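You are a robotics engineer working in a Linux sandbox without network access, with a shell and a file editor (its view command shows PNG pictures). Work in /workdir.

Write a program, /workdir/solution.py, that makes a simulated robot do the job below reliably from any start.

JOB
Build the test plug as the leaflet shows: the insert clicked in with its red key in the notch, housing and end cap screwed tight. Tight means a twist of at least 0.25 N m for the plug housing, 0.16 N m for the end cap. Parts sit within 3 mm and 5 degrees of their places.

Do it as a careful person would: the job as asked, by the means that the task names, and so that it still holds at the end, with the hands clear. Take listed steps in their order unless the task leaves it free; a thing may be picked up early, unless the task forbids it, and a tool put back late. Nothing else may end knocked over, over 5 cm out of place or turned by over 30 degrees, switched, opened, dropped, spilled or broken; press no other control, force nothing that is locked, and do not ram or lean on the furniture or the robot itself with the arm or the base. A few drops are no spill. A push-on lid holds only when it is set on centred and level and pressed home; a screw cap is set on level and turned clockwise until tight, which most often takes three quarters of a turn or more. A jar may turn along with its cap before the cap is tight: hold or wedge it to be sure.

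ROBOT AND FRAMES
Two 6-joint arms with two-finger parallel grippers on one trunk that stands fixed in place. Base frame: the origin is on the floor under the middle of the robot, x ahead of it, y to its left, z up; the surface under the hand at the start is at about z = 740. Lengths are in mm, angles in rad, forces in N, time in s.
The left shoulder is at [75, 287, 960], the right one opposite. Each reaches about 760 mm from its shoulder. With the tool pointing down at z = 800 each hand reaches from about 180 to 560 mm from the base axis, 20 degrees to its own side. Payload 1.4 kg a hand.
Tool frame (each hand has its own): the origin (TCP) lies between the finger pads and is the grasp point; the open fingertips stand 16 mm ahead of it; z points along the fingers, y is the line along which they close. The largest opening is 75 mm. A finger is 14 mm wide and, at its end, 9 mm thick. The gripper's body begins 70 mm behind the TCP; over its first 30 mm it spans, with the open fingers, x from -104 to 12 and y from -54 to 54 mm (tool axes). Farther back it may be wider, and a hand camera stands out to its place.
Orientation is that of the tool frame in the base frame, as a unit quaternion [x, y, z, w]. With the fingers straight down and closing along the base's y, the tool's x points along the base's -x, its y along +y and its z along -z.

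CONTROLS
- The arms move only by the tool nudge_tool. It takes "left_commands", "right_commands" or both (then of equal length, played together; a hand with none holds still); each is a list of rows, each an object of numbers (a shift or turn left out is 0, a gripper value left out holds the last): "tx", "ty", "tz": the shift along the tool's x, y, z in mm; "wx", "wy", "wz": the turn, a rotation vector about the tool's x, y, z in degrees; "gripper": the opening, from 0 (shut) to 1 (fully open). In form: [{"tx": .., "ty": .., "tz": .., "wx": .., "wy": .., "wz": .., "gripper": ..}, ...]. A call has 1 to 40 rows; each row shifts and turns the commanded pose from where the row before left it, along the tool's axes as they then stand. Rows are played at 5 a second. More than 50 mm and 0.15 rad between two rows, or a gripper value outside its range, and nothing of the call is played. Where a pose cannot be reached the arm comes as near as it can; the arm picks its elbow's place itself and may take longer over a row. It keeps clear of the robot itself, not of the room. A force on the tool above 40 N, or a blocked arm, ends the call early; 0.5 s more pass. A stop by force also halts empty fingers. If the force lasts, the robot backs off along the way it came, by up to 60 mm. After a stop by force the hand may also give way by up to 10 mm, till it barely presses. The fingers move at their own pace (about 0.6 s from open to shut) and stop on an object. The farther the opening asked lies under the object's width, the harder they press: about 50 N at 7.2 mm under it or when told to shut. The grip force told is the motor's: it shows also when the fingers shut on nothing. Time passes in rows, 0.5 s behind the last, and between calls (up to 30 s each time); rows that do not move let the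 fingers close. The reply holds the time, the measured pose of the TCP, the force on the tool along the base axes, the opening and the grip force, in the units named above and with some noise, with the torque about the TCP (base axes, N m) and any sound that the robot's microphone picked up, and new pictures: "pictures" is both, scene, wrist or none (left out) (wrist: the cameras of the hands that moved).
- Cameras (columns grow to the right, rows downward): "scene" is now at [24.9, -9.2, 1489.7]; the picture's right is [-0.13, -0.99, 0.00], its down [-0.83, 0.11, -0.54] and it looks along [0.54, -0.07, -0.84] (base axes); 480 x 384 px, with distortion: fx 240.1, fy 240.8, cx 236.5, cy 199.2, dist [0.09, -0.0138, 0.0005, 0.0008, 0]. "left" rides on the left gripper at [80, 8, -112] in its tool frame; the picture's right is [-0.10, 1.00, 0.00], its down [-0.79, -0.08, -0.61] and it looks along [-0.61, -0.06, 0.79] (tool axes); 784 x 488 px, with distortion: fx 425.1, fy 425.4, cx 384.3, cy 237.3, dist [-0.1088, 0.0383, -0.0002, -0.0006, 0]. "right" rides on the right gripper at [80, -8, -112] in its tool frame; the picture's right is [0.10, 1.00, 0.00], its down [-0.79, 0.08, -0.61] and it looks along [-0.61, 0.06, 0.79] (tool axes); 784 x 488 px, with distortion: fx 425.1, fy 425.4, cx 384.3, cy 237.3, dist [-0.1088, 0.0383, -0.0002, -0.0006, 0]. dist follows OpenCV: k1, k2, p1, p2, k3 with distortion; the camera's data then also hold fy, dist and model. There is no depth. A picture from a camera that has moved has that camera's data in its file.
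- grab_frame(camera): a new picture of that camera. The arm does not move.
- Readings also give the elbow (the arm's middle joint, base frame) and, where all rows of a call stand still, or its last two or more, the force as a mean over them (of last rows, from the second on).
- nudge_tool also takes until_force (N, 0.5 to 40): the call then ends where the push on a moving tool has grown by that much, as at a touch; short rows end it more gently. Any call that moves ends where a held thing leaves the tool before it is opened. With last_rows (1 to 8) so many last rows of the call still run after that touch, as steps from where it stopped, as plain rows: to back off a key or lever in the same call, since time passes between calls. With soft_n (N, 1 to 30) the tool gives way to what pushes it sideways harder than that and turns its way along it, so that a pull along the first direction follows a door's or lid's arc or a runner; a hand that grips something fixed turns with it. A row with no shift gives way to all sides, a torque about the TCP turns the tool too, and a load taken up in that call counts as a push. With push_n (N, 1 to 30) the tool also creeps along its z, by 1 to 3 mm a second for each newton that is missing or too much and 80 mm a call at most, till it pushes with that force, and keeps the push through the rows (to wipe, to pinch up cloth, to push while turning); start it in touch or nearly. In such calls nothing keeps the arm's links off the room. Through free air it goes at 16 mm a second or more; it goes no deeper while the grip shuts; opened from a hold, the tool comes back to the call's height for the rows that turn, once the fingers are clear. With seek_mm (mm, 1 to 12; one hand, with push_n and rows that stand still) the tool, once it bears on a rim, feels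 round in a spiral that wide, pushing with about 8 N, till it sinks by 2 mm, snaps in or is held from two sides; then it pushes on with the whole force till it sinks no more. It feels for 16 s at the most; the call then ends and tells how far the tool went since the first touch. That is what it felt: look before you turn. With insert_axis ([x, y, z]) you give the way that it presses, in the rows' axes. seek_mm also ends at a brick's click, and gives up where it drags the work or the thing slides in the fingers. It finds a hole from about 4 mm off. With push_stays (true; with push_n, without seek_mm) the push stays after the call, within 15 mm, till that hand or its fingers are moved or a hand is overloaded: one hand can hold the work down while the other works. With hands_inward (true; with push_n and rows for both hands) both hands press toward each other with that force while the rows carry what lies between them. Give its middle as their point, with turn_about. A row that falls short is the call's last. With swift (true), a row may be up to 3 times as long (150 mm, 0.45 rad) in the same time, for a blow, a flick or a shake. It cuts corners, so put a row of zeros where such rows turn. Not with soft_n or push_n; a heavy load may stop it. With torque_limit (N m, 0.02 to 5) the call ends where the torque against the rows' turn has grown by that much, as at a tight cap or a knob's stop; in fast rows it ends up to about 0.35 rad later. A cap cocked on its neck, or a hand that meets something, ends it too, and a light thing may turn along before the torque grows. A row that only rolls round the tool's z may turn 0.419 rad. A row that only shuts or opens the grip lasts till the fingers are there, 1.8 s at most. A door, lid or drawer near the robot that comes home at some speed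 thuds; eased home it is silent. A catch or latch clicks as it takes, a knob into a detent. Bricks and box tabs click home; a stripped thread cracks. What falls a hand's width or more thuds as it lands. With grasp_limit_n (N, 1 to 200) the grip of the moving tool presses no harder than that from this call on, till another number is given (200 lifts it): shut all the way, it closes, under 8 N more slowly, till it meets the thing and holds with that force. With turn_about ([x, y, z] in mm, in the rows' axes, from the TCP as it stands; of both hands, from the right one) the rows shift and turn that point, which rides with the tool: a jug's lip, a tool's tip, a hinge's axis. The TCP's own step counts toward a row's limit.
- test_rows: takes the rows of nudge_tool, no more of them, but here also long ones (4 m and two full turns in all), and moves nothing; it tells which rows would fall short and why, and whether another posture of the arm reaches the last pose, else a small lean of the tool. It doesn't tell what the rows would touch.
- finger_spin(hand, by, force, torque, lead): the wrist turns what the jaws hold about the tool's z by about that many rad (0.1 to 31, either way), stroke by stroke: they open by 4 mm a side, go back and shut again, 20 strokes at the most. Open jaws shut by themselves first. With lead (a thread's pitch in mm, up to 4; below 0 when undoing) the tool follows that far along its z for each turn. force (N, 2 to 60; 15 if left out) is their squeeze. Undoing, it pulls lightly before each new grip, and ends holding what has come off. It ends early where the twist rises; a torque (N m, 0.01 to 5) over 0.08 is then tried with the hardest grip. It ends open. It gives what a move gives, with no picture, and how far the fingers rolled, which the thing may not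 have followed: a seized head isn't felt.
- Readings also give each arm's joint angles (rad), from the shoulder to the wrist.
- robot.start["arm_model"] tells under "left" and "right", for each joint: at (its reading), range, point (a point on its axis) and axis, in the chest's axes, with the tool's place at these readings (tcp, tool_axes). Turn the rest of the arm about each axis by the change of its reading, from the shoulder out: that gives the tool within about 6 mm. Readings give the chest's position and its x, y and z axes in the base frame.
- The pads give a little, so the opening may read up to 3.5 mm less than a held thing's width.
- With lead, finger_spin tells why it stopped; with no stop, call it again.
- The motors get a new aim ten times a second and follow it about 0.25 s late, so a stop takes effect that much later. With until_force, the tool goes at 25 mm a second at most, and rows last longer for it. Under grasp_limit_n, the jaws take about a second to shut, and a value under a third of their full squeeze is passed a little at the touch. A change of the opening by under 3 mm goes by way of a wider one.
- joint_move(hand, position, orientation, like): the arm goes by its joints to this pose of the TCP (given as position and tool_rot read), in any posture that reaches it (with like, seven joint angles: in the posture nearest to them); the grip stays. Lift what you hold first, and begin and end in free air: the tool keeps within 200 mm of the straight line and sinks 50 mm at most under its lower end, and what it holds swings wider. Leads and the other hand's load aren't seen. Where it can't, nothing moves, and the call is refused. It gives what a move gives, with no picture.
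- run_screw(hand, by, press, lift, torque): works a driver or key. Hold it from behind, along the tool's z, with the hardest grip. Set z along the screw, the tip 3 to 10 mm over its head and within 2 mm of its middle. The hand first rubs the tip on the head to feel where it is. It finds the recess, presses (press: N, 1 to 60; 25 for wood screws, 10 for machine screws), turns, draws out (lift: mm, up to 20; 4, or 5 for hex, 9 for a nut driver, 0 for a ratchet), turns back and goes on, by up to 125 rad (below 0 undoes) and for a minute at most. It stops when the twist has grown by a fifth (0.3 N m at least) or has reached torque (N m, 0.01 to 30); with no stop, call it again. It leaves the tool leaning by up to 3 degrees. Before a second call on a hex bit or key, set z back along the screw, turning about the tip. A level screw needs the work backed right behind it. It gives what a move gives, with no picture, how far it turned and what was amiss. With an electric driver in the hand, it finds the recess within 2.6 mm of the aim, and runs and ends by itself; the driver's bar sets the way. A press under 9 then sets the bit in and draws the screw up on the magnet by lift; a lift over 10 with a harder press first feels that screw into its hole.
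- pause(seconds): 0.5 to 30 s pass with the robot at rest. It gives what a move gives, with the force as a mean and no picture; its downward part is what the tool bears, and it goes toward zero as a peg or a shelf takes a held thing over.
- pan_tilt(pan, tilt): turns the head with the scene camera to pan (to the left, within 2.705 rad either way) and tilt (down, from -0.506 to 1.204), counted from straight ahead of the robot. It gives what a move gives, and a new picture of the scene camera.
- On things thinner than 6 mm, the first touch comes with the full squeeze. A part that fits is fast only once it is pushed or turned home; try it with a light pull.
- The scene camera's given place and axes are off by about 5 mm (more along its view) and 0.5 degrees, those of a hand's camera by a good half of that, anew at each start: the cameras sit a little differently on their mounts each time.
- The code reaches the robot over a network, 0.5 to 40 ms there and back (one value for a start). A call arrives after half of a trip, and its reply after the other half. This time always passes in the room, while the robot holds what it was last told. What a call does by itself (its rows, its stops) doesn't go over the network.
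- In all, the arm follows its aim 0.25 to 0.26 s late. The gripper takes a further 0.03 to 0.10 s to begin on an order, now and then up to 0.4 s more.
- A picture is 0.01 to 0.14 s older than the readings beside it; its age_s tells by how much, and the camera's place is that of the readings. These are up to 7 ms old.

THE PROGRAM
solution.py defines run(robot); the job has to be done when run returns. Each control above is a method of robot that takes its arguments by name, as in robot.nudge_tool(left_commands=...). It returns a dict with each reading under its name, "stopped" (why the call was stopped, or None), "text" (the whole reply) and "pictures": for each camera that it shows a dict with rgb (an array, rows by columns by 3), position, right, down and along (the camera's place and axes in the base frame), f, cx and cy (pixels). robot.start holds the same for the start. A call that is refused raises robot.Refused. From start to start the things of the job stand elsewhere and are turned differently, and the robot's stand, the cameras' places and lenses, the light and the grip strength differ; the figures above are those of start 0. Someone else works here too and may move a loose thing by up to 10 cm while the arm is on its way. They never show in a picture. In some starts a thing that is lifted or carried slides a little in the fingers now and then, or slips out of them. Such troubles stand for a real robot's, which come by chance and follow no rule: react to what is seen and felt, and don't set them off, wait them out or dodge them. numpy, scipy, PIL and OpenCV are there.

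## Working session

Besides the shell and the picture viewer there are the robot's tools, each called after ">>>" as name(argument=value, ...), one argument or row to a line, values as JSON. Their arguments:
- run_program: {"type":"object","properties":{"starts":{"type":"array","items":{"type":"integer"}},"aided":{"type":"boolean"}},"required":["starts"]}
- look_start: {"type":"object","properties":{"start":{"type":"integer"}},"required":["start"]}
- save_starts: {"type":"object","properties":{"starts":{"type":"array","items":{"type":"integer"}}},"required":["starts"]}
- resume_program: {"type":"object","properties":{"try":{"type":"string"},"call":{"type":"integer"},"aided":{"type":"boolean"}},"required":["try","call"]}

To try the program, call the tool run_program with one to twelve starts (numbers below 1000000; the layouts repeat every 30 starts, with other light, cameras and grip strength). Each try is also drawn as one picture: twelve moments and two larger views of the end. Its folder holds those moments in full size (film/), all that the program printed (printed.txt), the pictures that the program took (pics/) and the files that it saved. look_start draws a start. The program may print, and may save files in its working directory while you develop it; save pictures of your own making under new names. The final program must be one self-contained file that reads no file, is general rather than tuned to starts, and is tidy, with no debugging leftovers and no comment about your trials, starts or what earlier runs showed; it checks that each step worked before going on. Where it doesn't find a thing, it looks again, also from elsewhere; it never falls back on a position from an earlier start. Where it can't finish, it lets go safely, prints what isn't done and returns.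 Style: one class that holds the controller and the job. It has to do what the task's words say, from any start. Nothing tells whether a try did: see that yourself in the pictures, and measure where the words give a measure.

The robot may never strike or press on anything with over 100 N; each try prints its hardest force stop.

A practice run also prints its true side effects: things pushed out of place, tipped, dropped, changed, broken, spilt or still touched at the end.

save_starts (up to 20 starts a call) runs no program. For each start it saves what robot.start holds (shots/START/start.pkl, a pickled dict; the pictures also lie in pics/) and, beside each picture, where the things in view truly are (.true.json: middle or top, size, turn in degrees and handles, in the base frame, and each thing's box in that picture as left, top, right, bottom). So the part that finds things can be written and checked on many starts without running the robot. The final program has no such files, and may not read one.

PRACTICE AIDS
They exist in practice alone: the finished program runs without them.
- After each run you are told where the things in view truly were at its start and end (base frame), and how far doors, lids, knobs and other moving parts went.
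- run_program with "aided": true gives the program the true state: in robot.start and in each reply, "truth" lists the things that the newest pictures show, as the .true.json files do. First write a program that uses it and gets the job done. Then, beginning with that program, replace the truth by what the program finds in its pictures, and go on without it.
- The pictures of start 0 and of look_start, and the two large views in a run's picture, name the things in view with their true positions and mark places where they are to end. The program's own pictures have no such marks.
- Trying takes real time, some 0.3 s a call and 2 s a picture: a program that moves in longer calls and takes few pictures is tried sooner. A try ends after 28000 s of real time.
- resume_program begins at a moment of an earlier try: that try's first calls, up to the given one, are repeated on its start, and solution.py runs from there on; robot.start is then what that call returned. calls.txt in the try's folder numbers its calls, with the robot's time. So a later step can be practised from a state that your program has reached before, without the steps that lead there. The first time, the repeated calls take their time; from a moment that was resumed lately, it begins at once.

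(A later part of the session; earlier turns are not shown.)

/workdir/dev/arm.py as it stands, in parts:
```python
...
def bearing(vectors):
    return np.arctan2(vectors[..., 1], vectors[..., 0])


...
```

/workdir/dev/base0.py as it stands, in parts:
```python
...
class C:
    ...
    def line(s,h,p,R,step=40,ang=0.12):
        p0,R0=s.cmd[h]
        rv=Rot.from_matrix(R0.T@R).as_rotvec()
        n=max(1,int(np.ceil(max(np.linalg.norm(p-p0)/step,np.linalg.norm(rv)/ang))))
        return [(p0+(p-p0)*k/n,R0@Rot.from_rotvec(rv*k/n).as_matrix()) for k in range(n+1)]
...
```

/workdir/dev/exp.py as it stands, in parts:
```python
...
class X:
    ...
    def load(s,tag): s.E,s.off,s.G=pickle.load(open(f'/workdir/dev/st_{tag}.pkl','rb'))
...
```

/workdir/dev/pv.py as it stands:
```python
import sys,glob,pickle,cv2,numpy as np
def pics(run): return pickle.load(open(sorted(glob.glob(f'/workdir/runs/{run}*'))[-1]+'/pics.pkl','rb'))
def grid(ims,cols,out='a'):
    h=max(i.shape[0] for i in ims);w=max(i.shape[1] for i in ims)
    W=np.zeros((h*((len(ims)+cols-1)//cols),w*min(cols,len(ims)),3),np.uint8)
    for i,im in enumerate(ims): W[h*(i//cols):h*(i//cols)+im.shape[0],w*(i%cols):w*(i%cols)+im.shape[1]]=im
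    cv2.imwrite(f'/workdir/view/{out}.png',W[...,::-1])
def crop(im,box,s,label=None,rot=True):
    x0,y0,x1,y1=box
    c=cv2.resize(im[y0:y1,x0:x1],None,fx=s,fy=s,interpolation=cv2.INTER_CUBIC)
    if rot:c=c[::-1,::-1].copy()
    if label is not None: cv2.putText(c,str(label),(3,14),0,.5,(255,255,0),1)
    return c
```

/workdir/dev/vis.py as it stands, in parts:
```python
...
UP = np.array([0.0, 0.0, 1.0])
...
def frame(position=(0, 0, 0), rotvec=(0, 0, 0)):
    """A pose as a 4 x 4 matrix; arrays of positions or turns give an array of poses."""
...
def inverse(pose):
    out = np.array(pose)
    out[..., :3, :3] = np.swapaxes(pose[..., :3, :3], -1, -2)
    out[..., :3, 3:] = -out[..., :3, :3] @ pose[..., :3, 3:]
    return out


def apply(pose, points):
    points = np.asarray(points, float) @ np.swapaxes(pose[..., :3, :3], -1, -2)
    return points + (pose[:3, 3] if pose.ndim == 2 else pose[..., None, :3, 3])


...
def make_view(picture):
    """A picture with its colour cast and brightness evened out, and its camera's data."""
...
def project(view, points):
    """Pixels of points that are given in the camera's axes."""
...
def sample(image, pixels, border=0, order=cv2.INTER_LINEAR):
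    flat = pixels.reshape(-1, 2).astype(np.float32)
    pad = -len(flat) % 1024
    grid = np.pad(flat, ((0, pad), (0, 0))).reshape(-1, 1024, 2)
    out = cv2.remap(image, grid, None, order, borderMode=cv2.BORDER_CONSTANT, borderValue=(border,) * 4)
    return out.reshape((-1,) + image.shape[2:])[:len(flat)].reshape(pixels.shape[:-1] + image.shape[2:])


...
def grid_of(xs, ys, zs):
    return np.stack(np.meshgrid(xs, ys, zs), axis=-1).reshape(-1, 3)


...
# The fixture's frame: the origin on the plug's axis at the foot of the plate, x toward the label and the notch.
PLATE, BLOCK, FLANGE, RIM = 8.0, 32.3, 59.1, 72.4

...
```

>>> run_program(
  starts=[50,51,52,53,54,55,56,57,58,59],
  aided=true,
)

```text
start 50: the program ran to its end; ended at 6 s after 2 calls; force stops 0; side effects: none; picture: runs/031_start50/film.png
truly, at the start (base frame, mm): sealing ring middle [507.0, -7.0, 757.0], turned -140.0 degrees; spacer sleeve middle [327.0, -168.0, 751.0], turned 103.0 degrees; contact insert middle [631.0, 64.0, 771.0], turned -162.0 degrees; plug housing middle [323.0, 7.0, 771.0], turned 61.0 degrees; end cap middle [592.0, 191.0, 750.0], turned -64.0 degrees; peg board middle [507.0, -7.0, 747.0], turned -140.0 degrees; leaflet middle [625.0, -199.0, 873.0], turned -132.0 degrees
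truly, at the end (base frame, mm): sealing ring middle [507.0, -7.0, 757.0], turned -140.0 degrees; spacer sleeve middle [327.0, -168.0, 751.0], turned 103.0 degrees; contact insert middle [631.0, 64.0, 771.0], turned -162.0 degrees; plug housing middle [323.0, 7.0, 771.0], turned 61.0 degrees; end cap middle [592.0, 191.0, 750.0], turned -64.0 degrees; terminal block middle [322.0, -614.0, 753.0], turned -140.0 degrees; bench bin middle [354.0, -650.0, 782.0], turned -135.0 degrees; terminal block middle [386.0, -687.0, 753.0], turned -130.0 degrees

start 51: the program ran to its end; ended at 6 s after 2 calls; force stops 0; side effects: none; picture: runs/031_start51/film.png
truly, at the start (base frame, mm): sealing ring middle [581.0, -217.0, 757.0], turned -129.0 degrees; spacer sleeve middle [383.0, -337.0, 751.0], turned 167.0 degrees; contact insert middle [537.0, -134.0, 765.0], turned 114.0 degrees; plug housing middle [418.0, -206.0, 771.0], turned 128.0 degrees; end cap middle [521.0, -241.0, 756.0], turned -115.0 degrees; peg board middle [581.0, -217.0, 747.0], turned -129.0 degrees
truly, at the end (base frame, mm): sealing ring middle [581.0, -217.0, 757.0], turned -129.0 degrees; spacer sleeve middle [383.0, -337.0, 751.0], turned 167.0 degrees; contact insert middle [537.0, -134.0, 765.0], turned 114.0 degrees; plug housing middle [418.0, -206.0, 771.0], turned 128.0 degrees; end cap middle [521.0, -241.0, 756.0], turned -115.0 degrees

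start 52: the program ran to its end; ended at 6 s after 2 calls; force stops 0; side effects: none; picture: runs/031_start52/film.png
truly, at the start (base frame, mm): sealing ring middle [523.0, 99.0, 757.0], turned -45.0 degrees; spacer sleeve middle [327.0, 149.0, 751.0], turned -69.0 degrees; contact insert middle [513.0, 202.0, 753.0], turned 133.0 degrees; plug housing middle [682.0, -168.0, 771.0], turned 109.0 degrees; end cap middle [480.0, 39.0, 750.0], turned 161.0 degrees; leaflet middle [609.0, 281.0, 873.0], turned -45.0 degrees; peg board middle [523.0, 99.0, 747.0], turned -45.0 degrees
truly, at the end (base frame, mm): sealing ring middle [523.0, 99.0, 757.0], turned -45.0 degrees; spacer sleeve middle [327.0, 149.0, 751.0], turned -69.0 degrees; contact insert middle [513.0, 202.0, 753.0], turned 133.0 degrees; plug housing middle [682.0, -168.0, 771.0], turned 109.0 degrees; end cap middle [480.0, 39.0, 750.0], turned 161.0 degrees; insulating tape middle [367.0, 721.0, 749.0], turned -45.0 degrees

start 53: the program ran to its end; ended at 6 s after 2 calls; force stops 0; side effects: none; picture: runs/031_start53/film.png
truly, at the start (base frame, mm): sealing ring middle [559.0, -205.0, 757.0], turned -135.0 degrees; spacer sleeve middle [394.0, -334.0, 751.0], turned 30.0 degrees; contact insert middle [554.0, -25.0, 765.0], turned -81.0 degrees; plug housing middle [483.0, -379.0, 771.0], turned 44.0 degrees; end cap middle [608.0, -162.0, 756.0], turned -34.0 degrees; bench bin middle [389.0, -827.0, 782.0], turned -135.0 degrees; peg board middle [559.0, -205.0, 747.0], turned -135.0 degrees
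truly, at the end (base frame, mm): sealing ring middle [559.0, -205.0, 757.0], turned -135.0 degrees; spacer sleeve middle [394.0, -334.0, 751.0], turned 30.0 degrees; contact insert middle [554.0, -25.0, 765.0], turned -81.0 degrees; plug housing middle [483.0, -379.0, 771.0], turned 44.0 degrees; end cap middle [608.0, -162.0, 756.0], turned -34.0 degrees

start 54: the program ran to its end; ended at 6 s after 2 calls; force stops 0; side effects: none; picture: runs/031_start54/film.png
truly, at the start (base frame, mm): sealing ring middle [523.0, -28.0, 757.0], turned -135.0 degrees; spacer sleeve middle [648.0, 204.0, 751.0], turned -131.0 degrees; contact insert middle [567.0, 110.0, 765.0], turned 128.0 degrees; plug housing middle [496.0, 131.0, 771.0], turned -39.0 degrees; end cap middle [283.0, -78.0, 750.0], turned 98.0 degrees; terminal block middle [322.0, -614.0, 753.0], turned -140.0 degrees; bench bin middle [354.0, -650.0, 782.0], turned -135.0 degrees; terminal block middle [386.0, -687.0, 753.0], turned -130.0 degrees; peg board middle [523.0, -28.0, 747.0], turned -135.0 degrees; leaflet middle [577.0, -191.0, 873.0], turned -134.0 degrees
truly, at the end (base frame, mm): sealing ring middle [523.0, -28.0, 757.0], turned -135.0 degrees; spacer sleeve middle [648.0, 204.0, 751.0], turned -131.0 degrees; contact insert middle [567.0, 110.0, 765.0], turned 128.0 degrees; plug housing middle [496.0, 131.0, 771.0], turned -39.0 degrees; end cap middle [283.0, -78.0, 750.0], turned 98.0 degrees; terminal block middle [322.0, -614.0, 753.0], turned -140.0 degrees; bench bin middle [354.0, -650.0, 782.0], turned -135.0 degrees; terminal block middle [386.0, -687.0, 753.0], turned -130.0 degrees

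start 55: the program ran to its end; ended at 6 s after 2 calls; force stops 0; side effects: none; picture: runs/031_start55/film.png
truly, at the start (base frame, mm): sealing ring middle [488.0, -134.0, 757.0], turned -135.0 degrees; spacer sleeve middle [309.0, -195.0, 751.0], turned -48.0 degrees; contact insert middle [324.0, -83.0, 765.0], turned 142.0 degrees; plug housing middle [465.0, -243.0, 774.0], turned 58.0 degrees; end cap middle [216.0, -229.0, 750.0], turned -32.0 degrees; leaflet middle [584.0, -371.0, 873.0], turned -125.0 degrees; peg board middle [488.0, -134.0, 747.0], turned -135.0 degrees
truly, at the end (base frame, mm): sealing ring middle [488.0, -134.0, 757.0], turned -135.0 degrees; spacer sleeve middle [309.0, -195.0, 751.0], turned -48.0 degrees; contact insert middle [324.0, -83.0, 765.0], turned 142.0 degrees; plug housing middle [465.0, -243.0, 774.0], turned 58.0 degrees; end cap middle [216.0, -229.0, 750.0], turned -32.0 degrees; terminal block middle [287.0, -720.0, 753.0], turned -140.0 degrees; bench bin middle [318.0, -757.0, 782.0], turned -135.0 degrees; terminal block middle [350.0, -793.0, 753.0], turned -130.0 degrees

start 56: the program ran to its end; ended at 6 s after 2 calls; force stops 0; side effects: none; picture: runs/031_start56/film.png
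truly, at the start (base frame, mm): sealing ring middle [523.0, -99.0, 757.0], turned -135.0 degrees; spacer sleeve middle [679.0, 79.0, 751.0], turned 24.0 degrees; contact insert middle [449.0, -211.0, 771.0], turned 19.0 degrees; plug housing middle [618.0, 156.0, 771.0], turned 23.0 degrees; end cap middle [344.0, -55.0, 750.0], turned 115.0 degrees; terminal block middle [322.0, -685.0, 753.0], turned -140.0 degrees; bench bin middle [354.0, -721.0, 782.0], turned -135.0 degrees; terminal block middle [385.0, -757.0, 753.0], turned -130.0 degrees
truly, at the end (base frame, mm): sealing ring middle [523.0, -99.0, 757.0], turned -135.0 degrees; spacer sleeve middle [679.0, 79.0, 751.0], turned 24.0 degrees; contact insert middle [449.0, -211.0, 771.0], turned 19.0 degrees; plug housing middle [618.0, 156.0, 771.0], turned 23.0 degrees; end cap middle [344.0, -55.0, 750.0], turned 115.0 degrees; terminal block middle [322.0, -685.0, 753.0], turned -140.0 degrees; bench bin middle [354.0, -721.0, 782.0], turned -135.0 degrees; terminal block middle [385.0, -757.0, 753.0], turned -130.0 degrees

start 57: the program ran to its end; ended at 6 s after 2 calls; force stops 0; side effects: none; picture: runs/031_start57/film.png
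truly, at the start (base frame, mm): sealing ring middle [405.0, -134.0, 757.0], turned -136.0 degrees; spacer sleeve middle [421.0, 98.0, 751.0], turned -17.0 degrees; contact insert middle [563.0, 35.0, 765.0], turned 154.0 degrees; plug housing middle [411.0, -243.0, 771.0], turned 103.0 degrees; end cap middle [525.0, -9.0, 754.0], turned -7.0 degrees; peg board middle [405.0, -134.0, 747.0], turned -136.0 degrees; leaflet middle [614.0, -280.0, 873.0], turned -127.0 degrees
truly, at the end (base frame, mm): sealing ring middle [405.0, -134.0, 757.0], turned -136.0 degrees; spacer sleeve middle [421.0, 98.0, 751.0], turned -17.0 degrees; contact insert middle [563.0, 35.0, 765.0], turned 154.0 degrees; plug housing middle [411.0, -243.0, 771.0], turned 103.0 degrees; end cap middle [525.0, -9.0, 754.0], turned -7.0 degrees; terminal block middle [251.0, -685.0, 753.0], turned -140.0 degrees; bench bin middle [283.0, -721.0, 782.0], turned -135.0 degrees; terminal block middle [315.0, -757.0, 753.0], turned -130.0 degrees

start 58: the program ran to its end; ended at 6 s after 2 calls; force stops 0; side effects: none; picture: runs/031_start58/film.png
truly, at the start (base frame, mm): sealing ring middle [612.0, -77.0, 757.0], turned -140.0 degrees; spacer sleeve middle [433.0, -124.0, 751.0], turned -88.0 degrees; contact insert middle [479.0, -71.0, 765.0], turned 163.0 degrees; plug housing middle [354.0, -20.0, 771.0], turned 1.0 degrees; end cap middle [686.0, -42.0, 756.0], turned 29.0 degrees; peg board middle [612.0, -77.0, 747.0], turned -140.0 degrees; leaflet middle [729.0, -234.0, 873.0], turned -137.0 degrees
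truly, at the end (base frame, mm): sealing ring middle [612.0, -77.0, 757.0], turned -140.0 degrees; spacer sleeve middle [433.0, -124.0, 751.0], turned -88.0 degrees; contact insert middle [479.0, -71.0, 765.0], turned 163.0 degrees; plug housing middle [354.0, -20.0, 771.0], turned 1.0 degrees; end cap middle [686.0, -42.0, 756.0], turned 29.0 degrees; terminal block middle [357.0, -650.0, 753.0], turned -140.0 degrees; bench bin middle [389.0, -686.0, 782.0], turned -135.0 degrees; terminal block middle [421.0, -722.0, 753.0], turned -130.0 degrees

start 59: the program ran to its end; ended at 6 s after 2 calls; force stops 0; side effects: none; picture: runs/031_start59/film.png
truly, at the start (base frame, mm): sealing ring middle [523.0, -28.0, 757.0], turned -135.0 degrees; spacer sleeve middle [571.0, 138.0, 751.0], turned 13.0 degrees; contact insert middle [326.0, -2.0, 765.0], turned -85.0 degrees; plug housing middle [674.0, 25.0, 771.0], turned -75.0 degrees; end cap middle [486.0, 126.0, 750.0], turned -28.0 degrees; peg board middle [523.0, -28.0, 747.0], turned -135.0 degrees
truly, at the end (base frame, mm): sealing ring middle [523.0, -28.0, 757.0], turned -135.0 degrees; spacer sleeve middle [571.0, 138.0, 751.0], turned 13.0 degrees; contact insert middle [326.0, -2.0, 765.0], turned -85.0 degrees; plug housing middle [674.0, 25.0, 771.0], turned -75.0 degrees; end cap middle [486.0, 126.0, 750.0], turned -28.0 degrees; terminal block middle [322.0, -614.0, 753.0], turned -140.0 degrees; bench bin middle [354.0, -651.0, 782.0], turned -135.0 degrees; terminal block middle [385.0, -687.0, 753.0], turned -130.0 degrees
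```

```bash
cd /workdir
cat > dev/data.py <<'E'
import sys,pickle,glob,json;sys.path.insert(0,'/workdir/dev')
from arm import *
np.set_printoptions(precision=2,suppress=True,linewidth=150)
NAMES={'sealing ring':'ring','spacer sleeve':'sleeve','contact insert':'insert','plug housing':'housing','end cap':'cap','peg board':'board','leaflet':'leaflet'}
def scene(s):
    d=pickle.load(open(glob.glob(f'/workdir/runs/0[23]*_start{30+s}/scene.pkl')[0],'rb'));T={}
    L=list(d['start'].get('truth',[]))+list(d['scene'].get('truth',[]))
    for f in glob.glob(f'/workdir/shots/{s}/pics/*.true.json'): L+=json.load(open(f))['things']
    for t in L:
        if t['name'] in NAMES: T[NAMES[t['name']]]=t
    return d['scene']['pictures']['scene'],T,d
E
rm -f view/a.png; python3 - <<'E'
import sys;sys.path.insert(0,'dev')
from data import *
from pv import *
print([s for s in range(30) if len(scene(s)[1])<7])
grid([cv2.resize(scene(s)[0]['rgb'][30:330,70:410],None,fx=1.5,fy=1.5,interpolation=cv2.INTER_CUBIC) for s in (2,7,9,11,21,24)],3)
E
```

```text
[2, 6, 11, 14, 18, 21, 23, 26, 29]
```

View /workdir/view/a.png

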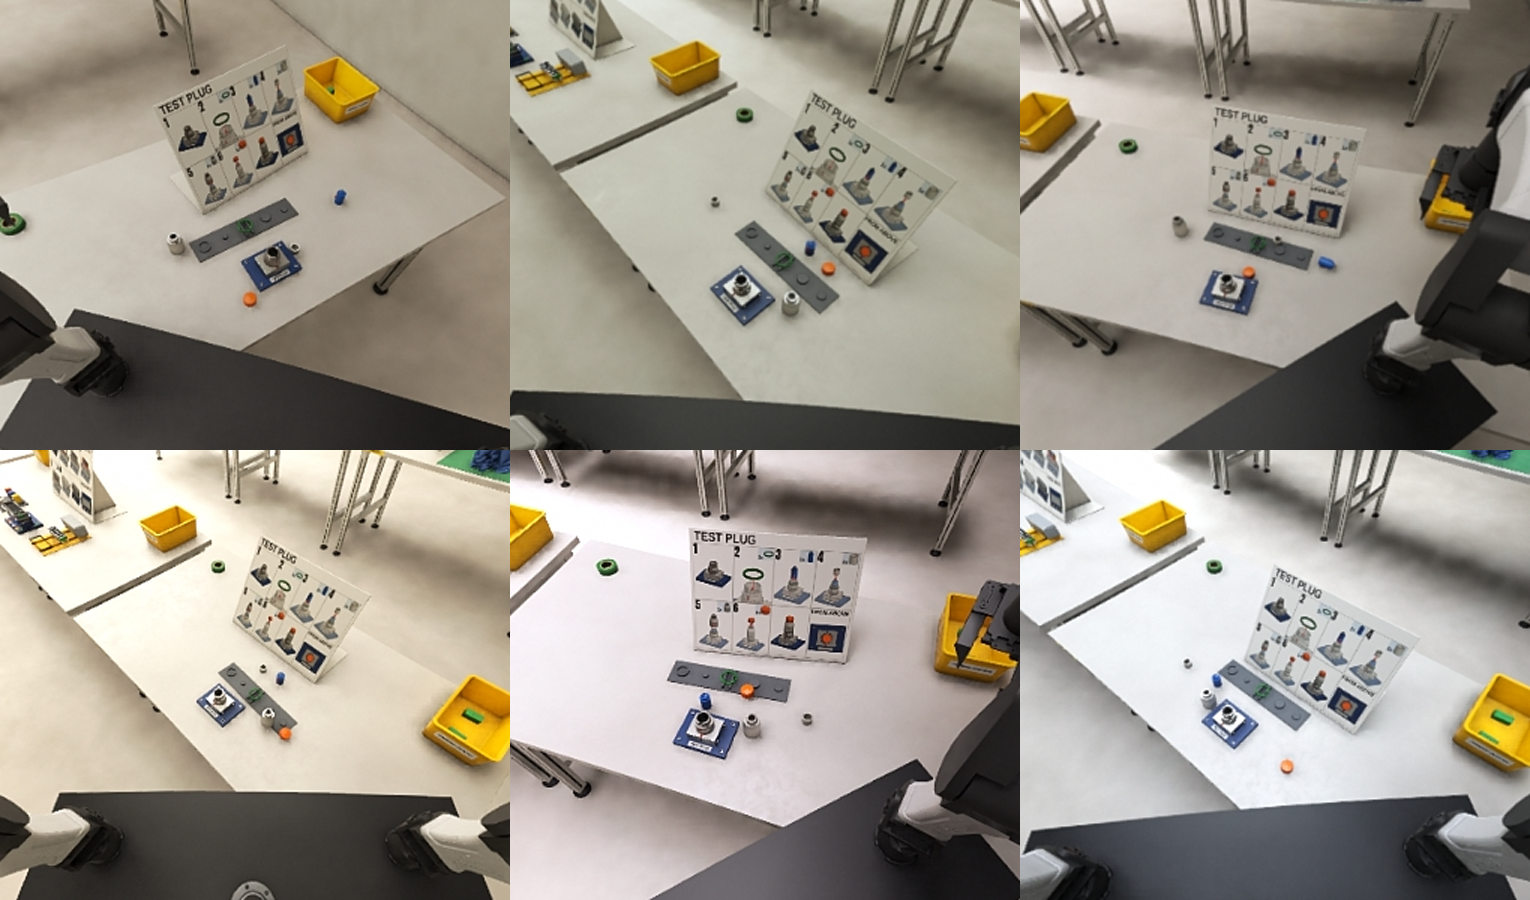

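```bash
cd /workdir && rm -f view/a.png; python3 - <<'E'
import sys;sys.path.insert(0,'dev')
from data import *
from pv import *
ims=[]
for n in('sleeve','housing'):
  for s in range(30):
    p,T,_=scene(s);v=make_view(p);c=project(v,apply(inverse(v.pose),T[n]['centre'])).round().astype(int)
    ims.append(crop(np.clip(v.rgb,0,255).astype(np.uint8),(c[0]-15,c[1]-15,c[0]+15,c[1]+15),4,s,False))
grid(ims,12)
print([round(scene(s)[0]['f']) for s in range(30)])
E
```

```text
[237, 204, 214, 240, 226, 241, 198, 227, 171, 211, 244, 176, 203, 218, 193, 240, 176, 220, 186, 185, 221, 240, 239, 200, 193, 180, 183, 245, 247, 206]
```

View /workdir/view/a.png

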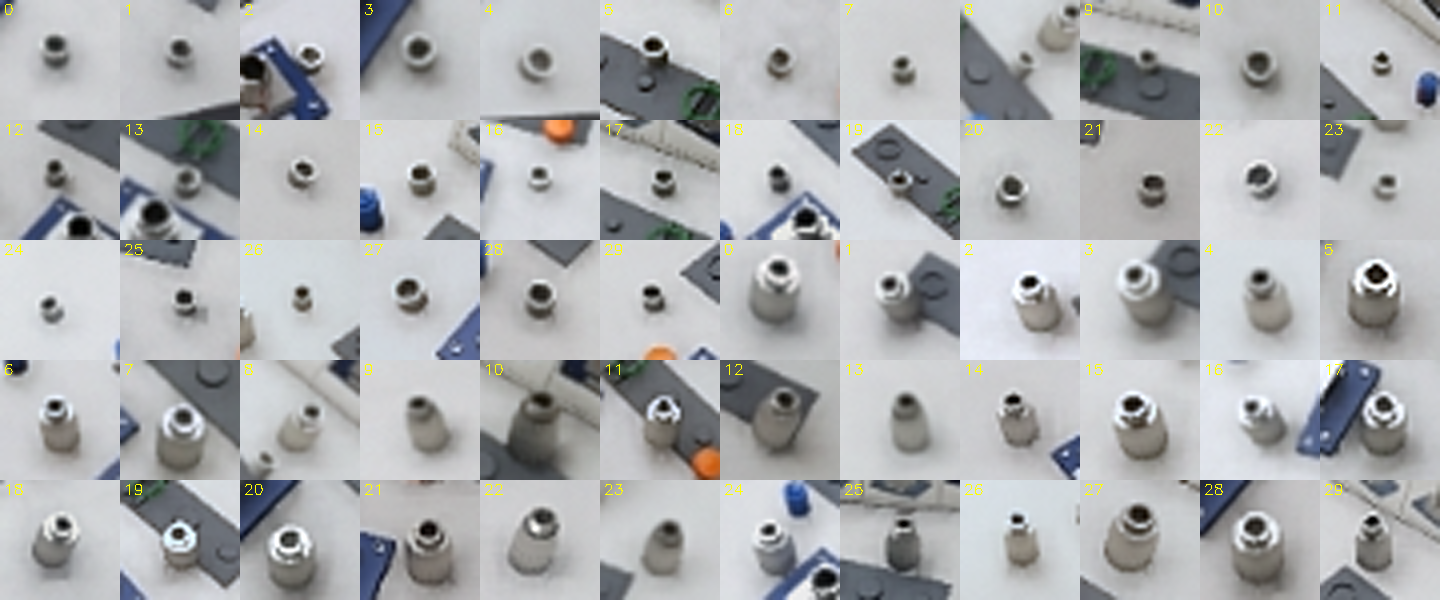

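```bash
cd /workdir && cat > dev/scene.py <<'E'
from arm import *

TABLE = 740.0
BOARD = (36.0, 160.0, 6.0)
SHEET_LEAN, SHEET_WIDTH, SHEET_HEIGHT = np.radians(27), 420.0, 297.0


def share(values, none, full):
    return np.clip((values - none) / (full - none), 0, 1)


def colour_maps(view):
    red, green, blue = np.moveaxis(view.rgb, -1, 0)
    level = np.maximum(view.rgb.max(axis=-1), 40)
    return SimpleNamespace(grey=view.rgb.mean(axis=-1), blue=(blue - red) / level, orange=(red - blue) / level,
                           green=(green - np.maximum(red, blue)) / level, red=(red - green) / level,
                           tint=np.ptp(view.rgb, axis=-1) / level)


def mean_at(view, image, poses, points):
    """For each pose, the mean of an image over points that move with the pose."""
    return np.concatenate([sample(image, project(view, apply(inverse(view.pose) @ some, points))).mean(axis=1)
                           for some in np.array_split(poses, 1 + len(poses) // 8000)])


def poses_round(middle, spans, steps):
    """Poses on a grid of shifts along x and y and turns about z."""
    grid = grid_of(*(np.arange(-span, span + step / 2, step) for span, step in zip(spans, steps)))
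    return middle @ frame(grid * (1, 1, 0), grid * UP)


def best_pose(rate, middle, spans, steps):
    """The pose near middle that is rated highest, and its rating."""
    for _ in range(3):
        poses = poses_round(middle, spans, steps)
        ratings = rate(poses)
        middle, spans, steps = poses[ratings.argmax()], np.multiply(steps, 4 / 3), np.divide(steps, 3)
    return middle, ratings.max()


def rectangle(x, y, z, count=5):
    """Points on the four sides of a rectangle, side by side."""
    along = np.linspace(-0.85, 0.85, count)
    return [grid_of([side * x], y * along, [z]) for side in (-1, 1)] + [grid_of(x * along, [side * y], [z]) for side in (-1, 1)]


def find_board(view):
    """The peg board, a dark strip on the light bench. Its x points to the robot's side."""
    maps, (x, y, z) = colour_maps(view), BOARD
    dark, light = share(maps.grey, 165, 115) * share(maps.tint, 0.45, 0.3), share(maps.grey, 115, 165)

    def rate(poses):
        inside = mean_at(view, dark, poses, np.vstack(rectangle(x - 5, y - 5, z)))
        likely = inside >= np.sort(inside)[-min(len(poses), 8000)]
        sides = [mean_at(view, light, poses[likely], side) for side in rectangle(x + 6, y + 6, z - 2, 9)]
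        inside[likely] += np.mean(sides, axis=0)
        return inside / 2

    pose, rating = best_pose(rate, frame((480, 0, TABLE)), (300, 450, np.pi / 2), (10, 10, 0.1))
    return pose @ frame(rotvec=UP * np.pi * (pose[:2, 0] @ pose[:2, 3] > 0)), rating


def find_fixture(view, board):
    """The fixture, a blue plate with a light block and a label, near the board."""
    maps = colour_maps(view)
    blue = share(maps.blue, 0.1, 0.4)
    plate = np.vstack(rectangle(46, 61, PLATE)[2:] + [grid_of((-45, 45), (-55, -42, 42, 55), [PLATE]),
                                                     grid_of((-20, 0, 20), (-50, 50), [PLATE])])
    plain = np.vstack(rectangle(56, 71, 2) + rectangle(24, 30, BLOCK, 3) + [grid_of([40], np.linspace(-22, 22, 9), [9.5])])
    bore = grid_of((-5, 5), (-5, 5), [RIM])

    def rate(poses):
        rating = mean_at(view, blue, poses, plate)
        likely = rating >= np.sort(rating)[-min(len(poses), 8000)]
        rating[likely] += (1.5 * mean_at(view, 1 - blue, poses[likely], plain)
                           + 0.5 * mean_at(view, share(maps.grey, 160, 40) * (1 - blue), poses[likely], bore))
        return rating / 3

    return best_pose(rate, board @ frame((190, 0, FOOT)), (130, 260, np.pi), (8, 8, 0.13))


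def sheet_points(across, upward):
    """Points on the leaflet's printed face. Its frame lies at the middle of the lower edge, x to the front."""
    points = grid_of([0], across, upward)
    return apply(frame(rotvec=(0, -SHEET_LEAN, 0)), points)


def find_leaflet(view, board):
    """The leaflet, a leaning sheet full of print, behind the board."""
    grey = colour_maps(view).grey
    ink = cv2.GaussianBlur(share(cv2.morphologyEx(grey, cv2.MORPH_BLACKHAT, np.ones((9, 9), np.uint8)), 8, 40), (0, 0), 1)
    width, height = SHEET_WIDTH / 2, SHEET_HEIGHT
    across, upward = np.linspace(-0.95, 0.95, 20) * width, np.linspace(0.04, 0.96, 14) * height
    face = sheet_points(across, upward)
    border = np.vstack([sheet_points(across, [6]), sheet_points((6 - width, width - 6), upward)])
    outside = np.vstack([sheet_points(across, (-14, height + 14)), sheet_points((-width - 14, width + 14), upward)])

    def rate(poses):
        return mean_at(view, ink, poses, face) + 0.5 * (mean_at(view, ink, poses, border) - mean_at(view, ink, poses, outside))

    return best_pose(rate, board @ frame((-170, 0, 0)), (140, 240, 0.6), (10, 12, 0.075))
E
sed -i 's/^PLATE, BLOCK, FLANGE, RIM = 8.0, 32.3, 59.1, 72.4/FOOT, PLATE, BLOCK, FLANGE, RIM = 2.8, 8.0, 32.3, 59.1, 72.4/' dev/vis.py
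cat > dev/tscene.py <<'E'
from data import *
from scene import *
from pv import *
import time
ims=[];out={}
for s in range(30):
    p,T,_=scene(s);v=make_view(p);t=time.time();B,rb=find_board(v);F,rf=find_fixture(v,B);L,rl=find_leaflet(v,B);out[s]=(B,F,L)
    yaw=lambda P:np.degrees(bearing(P[:3,0]));w=lambda a:(a+90)%180-90
    eb=B[:2,3]-T['board']['centre'][:2];txt=''
    if 'leaflet' in T:
        c=T['leaflet'];txt='%s %.0f'%(apply(inverse(L),np.array(c['centre'])+[*eb,0])[:2].round(),w(yaw(L)-c['yaw']-90))
    rel=inverse(B)@F
    print(s,'B %.2f'%rb,eb.round(),'%.1f'%w(yaw(B)-T['board']['yaw']-90),'F %.2f'%rf,F[:2,3].round(),rel[:2,3].round(),'%.0f'%yaw(rel),'d',np.hypot(F[0,3]-60,abs(F[1,3])-300).round(),'L %.2f'%rl,(inverse(B)@L)[:2,3].round(),txt,'%.1f'%(time.time()-t))
    im=cv2.resize(np.clip(v.rgb,0,255).astype(np.uint8),None,fx=2,fy=2,interpolation=cv2.INTER_CUBIC)
    def poly(P,pts): cv2.polylines(im,[np.round((project(v,apply(inverse(v.pose)@P,np.array(pts,float)))+.25)*2).astype(np.int32)],True,(255,0,255),1)
    poly(B,[(36,160,6),(-36,160,6),(-36,-160,6),(36,-160,6)]);poly(F,[(50,65,8),(-50,65,8),(-50,-65,8),(50,-65,8),(70,0,8)]);poly(L,sheet_points((-210,210),(0,297))[[0,1,3,2]])
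    c=(project(v,apply(inverse(v.pose)@B,[-80,0,60]))*2).astype(int);ims.append(im[max(0,c[1]-190):c[1]+190,max(0,c[0]-190):c[0]+190])
pickle.dump(out,open('/workdir/dev/scenes.pkl','wb'))
grid([ims[i] for i in (0,2,8,9,11,16,21,24)],4)
E
rm -f view/a.png; python3 dev/tscene.py
```

```text
0 B 0.98 [15.  3.] -0.5 F 0.91 [509.  76.] [157.  -5.] 1 d 502.0 L 0.54 [-89.  40.] [-95. -12.] -1 3.2
1 B 0.86 [7. 1.] -1.6 F 0.95 [328. -34.] [169. -13.] 5 d 377.0 L 0.55 [-107.   84.] [-95. -10.] -1 3.2
2 B 0.98 [  4. -11.] -0.0 F 0.97 [428.  62.] [138.  -1.] -2 d 438.0 L 0.61 [-128.  127.]  3.1
3 B 0.83 [ 8. -3.] -1.3 F 0.95 [363.  -1.] [161. -13.] -4 d 426.0 L 0.56 [-130.  -21.] [-96. -17.] -1 3.3
4 B 0.96 [-2.  1.] -1.1 F 0.90 [319. -34.] [138.   1.] 0 d 371.0 L 0.52 [-107. -104.] [-94. -18.] -1 3.3
5 B 0.99 [12.  3.] 0.2 F 0.95 [436. -68.] [140.  -0.] -1 d 442.0 L 0.64 [-128.   -7.] [-97. -14.] 1 3.3
6 B 0.99 [0. 4.] 0.2 F 0.85 [425.   4.] [140.  -1.] 1 d 469.0 L 0.57 [-127. -148.]  3.1
7 B 0.99 [-16.  -2.] 0.2 F 0.91 [412.  70.] [138.  -4.] 0 d 420.0 L 0.54 [-122.   -8.] [-96. -12.] -0 3.2
8 B 0.92 [-9. -1.] 0.7 F 0.84 [417.  70.] [ 125. -104.] 5 d 424.0 L 0.55 [-157.  -48.] [-97. -12.] -0 3.2
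9 B 0.98 [-4. -4.] 0.1 F 0.93 [ 422. -144.] [171. -17.] 5 d 394.0 L 0.57 [-89.  20.] [-96. -14.] -1 2.9
10 B 0.98 [-4.  6.] 0.4 F 0.92 [385.  41.] [151.  -1.] -4 d 416.0 L 0.53 [-98.  -9.] [-96. -17.] -1 2.9
11 B 0.83 [-3. -2.] 0.4 F 0.86 [457. 105.] [106. -50.] 6 d 442.0 L 0.60 [-173. -108.]  3.0
12 B 0.90 [10.  3.] 0.9 F 0.94 [431. -66.] [160. -27.] 174 d 439.0 L 0.55 [-108.   16.] [-94. -14.] -0 3.0
13 B 0.89 [-3. -5.] -0.4 F 0.94 [ 385. -109.] [131.  28.] -180 d 377.0 L 0.56 [-94. 131.] [-99. -19.] -1 3.0
14 B 0.97 [11.  3.] 0.5 F 0.93 [469. 112.] [162.  22.] 7 d 450.0 L 0.61 [-69. -84.]  3.1
15 B 0.98 [-4.  1.] -1.3 F 0.92 [352.   2.] [136. -35.] 3 d 418.0 L 0.59 [-99.   7.] [-95. -11.] -1 3.0
16 B 0.90 [1. 1.] 0.2 F 0.89 [356. -70.] [139.  -1.] -1 d 375.0 L 0.51 [-167.   86.] [-54.   2.] 2 3.0
17 B 0.99 [-1. -1.] 0.2 F 0.93 [423. -70.] [142.  -1.] 1 d 430.0 L 0.60 [-117.  -65.] [-95.  -9.] 0 2.9
18 B 0.98 [3. 5.] 0.2 F 0.89 [463. 111.] [140.  -1.] 0 d 445.0 L 0.58 [-141.  -67.]  3.0
19 B 0.93 [-6.  3.] -0.4 F 0.88 [421.  75.] [155.  43.] -7 d 425.0 L 0.62 [-110.  165.] [-98. -13.] -0 3.0
20 B 0.92 [-16.  12.] 0.1 F 0.95 [412.  83.] [111.  11.] 6 d 413.0 L 0.62 [-126.   54.] [-99.  -7.] 0 3.0
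21 B 0.95 [-11.  -7.] -0.1 F 0.98 [ 451. -112.] [163. -12.] -6 d 433.0 L 0.57 [-99.  91.]  3.0
22 B 0.98 [0. 1.] 0.6 F 0.98 [426.   2.] [138.  -0.] 0 d 472.0 L 0.56 [-90. -64.] [-100.   -1.] 1 3.0
23 B 0.94 [-11.  -1.] 0.8 F 0.95 [ 451. -106.] [139.  -4.] -180 d 436.0 L 0.56 [ -91. -122.]  2.9
24 B 0.97 [-9. 10.] 0.2 F 0.92 [417.  81.] [138.  -2.] -0 d 419.0 L 0.56 [-59.  89.] [-94. -13.] -1 3.0
25 B 0.98 [-2. -4.] -0.4 F 0.93 [389. -39.] [138.  -0.] 0 d 420.0 L 0.56 [-141.  120.] [-97.  -6.] -1 3.0
26 B 0.96 [2. 1.] 0.8 F 0.86 [430.   1.] [138.  -5.] -0 d 475.0 L 0.59 [-113.  -73.]  3.0
27 B 0.94 [9. 6.] -1.3 F 0.92 [363.   8.] [134. -54.] 1 d 421.0 L 0.55 [-168.  -60.] [-81.  10.] -7 3.1
28 B 0.99 [1. 2.] 0.1 F 0.92 [460.  40.] [186.  43.] 5 d 477.0 L 0.58 [-100.   29.] [-97. -12.] 0 2.8
29 B 0.99 [5. 9.] 0.2 F 0.93 [429.  80.] [140.  -0.] -0 d 429.0 L 0.58 [-152.  -85.]  3.0
```

View /workdir/view/a.png

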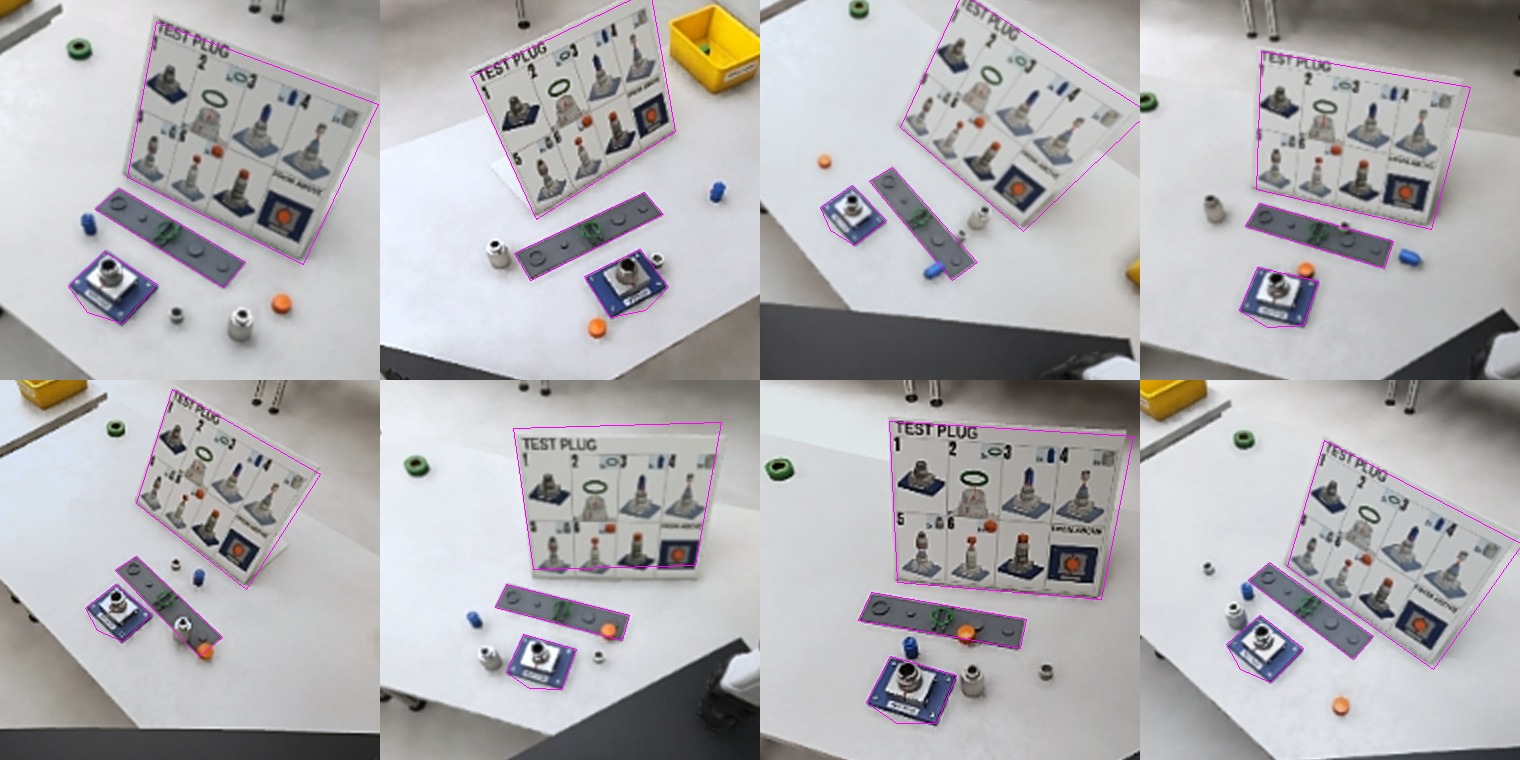

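```bash
cd /workdir && rm -f view/a.png; python3 - <<'E'
import sys;sys.path.insert(0,'dev')
from data import *
from scene import *
from pv import *
out=pickle.load(open('dev/scenes.pkl','rb'));A=[]
for s in range(30):
    p,T,_=scene(s)
    if 'leaflet' not in T: continue
    v=make_view(p);eb=out[s][0][:2,3]-T['board']['centre'][:2];c=T['leaflet'];y=np.radians(c['yaw']+90)
    L=frame([*(c['centre'][:2]+eb),740],[0,0,y])
    if L[:2,0]@L[:2,3]>0: L=L@frame(rotvec=[0,0,np.pi])
    L=L@frame([96.5,0,0]);P=sheet_points(np.arange(-230,230.),np.arange(320,-30,-1.)).reshape(460,350,3).transpose(1,0,2)
    A.append(sample(v.rgb,project(v,apply(inverse(v.pose)@L,P))))
im=cv2.resize(np.clip(np.mean(A,0),0,255).astype(np.uint8),None,fx=2,fy=2,interpolation=cv2.INTER_CUBIC)
for y in range(-200,201,50): cv2.putText(im,str(y),(2*(y+230)-10,695),0,.4,(255,0,255));cv2.line(im,(2*(y+230),670),(2*(y+230),680),(255,0,255))
for z in range(0,301,50): cv2.putText(im,'- %d'%z,(0,2*(320-z)+4),0,.4,(255,0,255))
grid([im],1)
E
```

```text
(no output)
```

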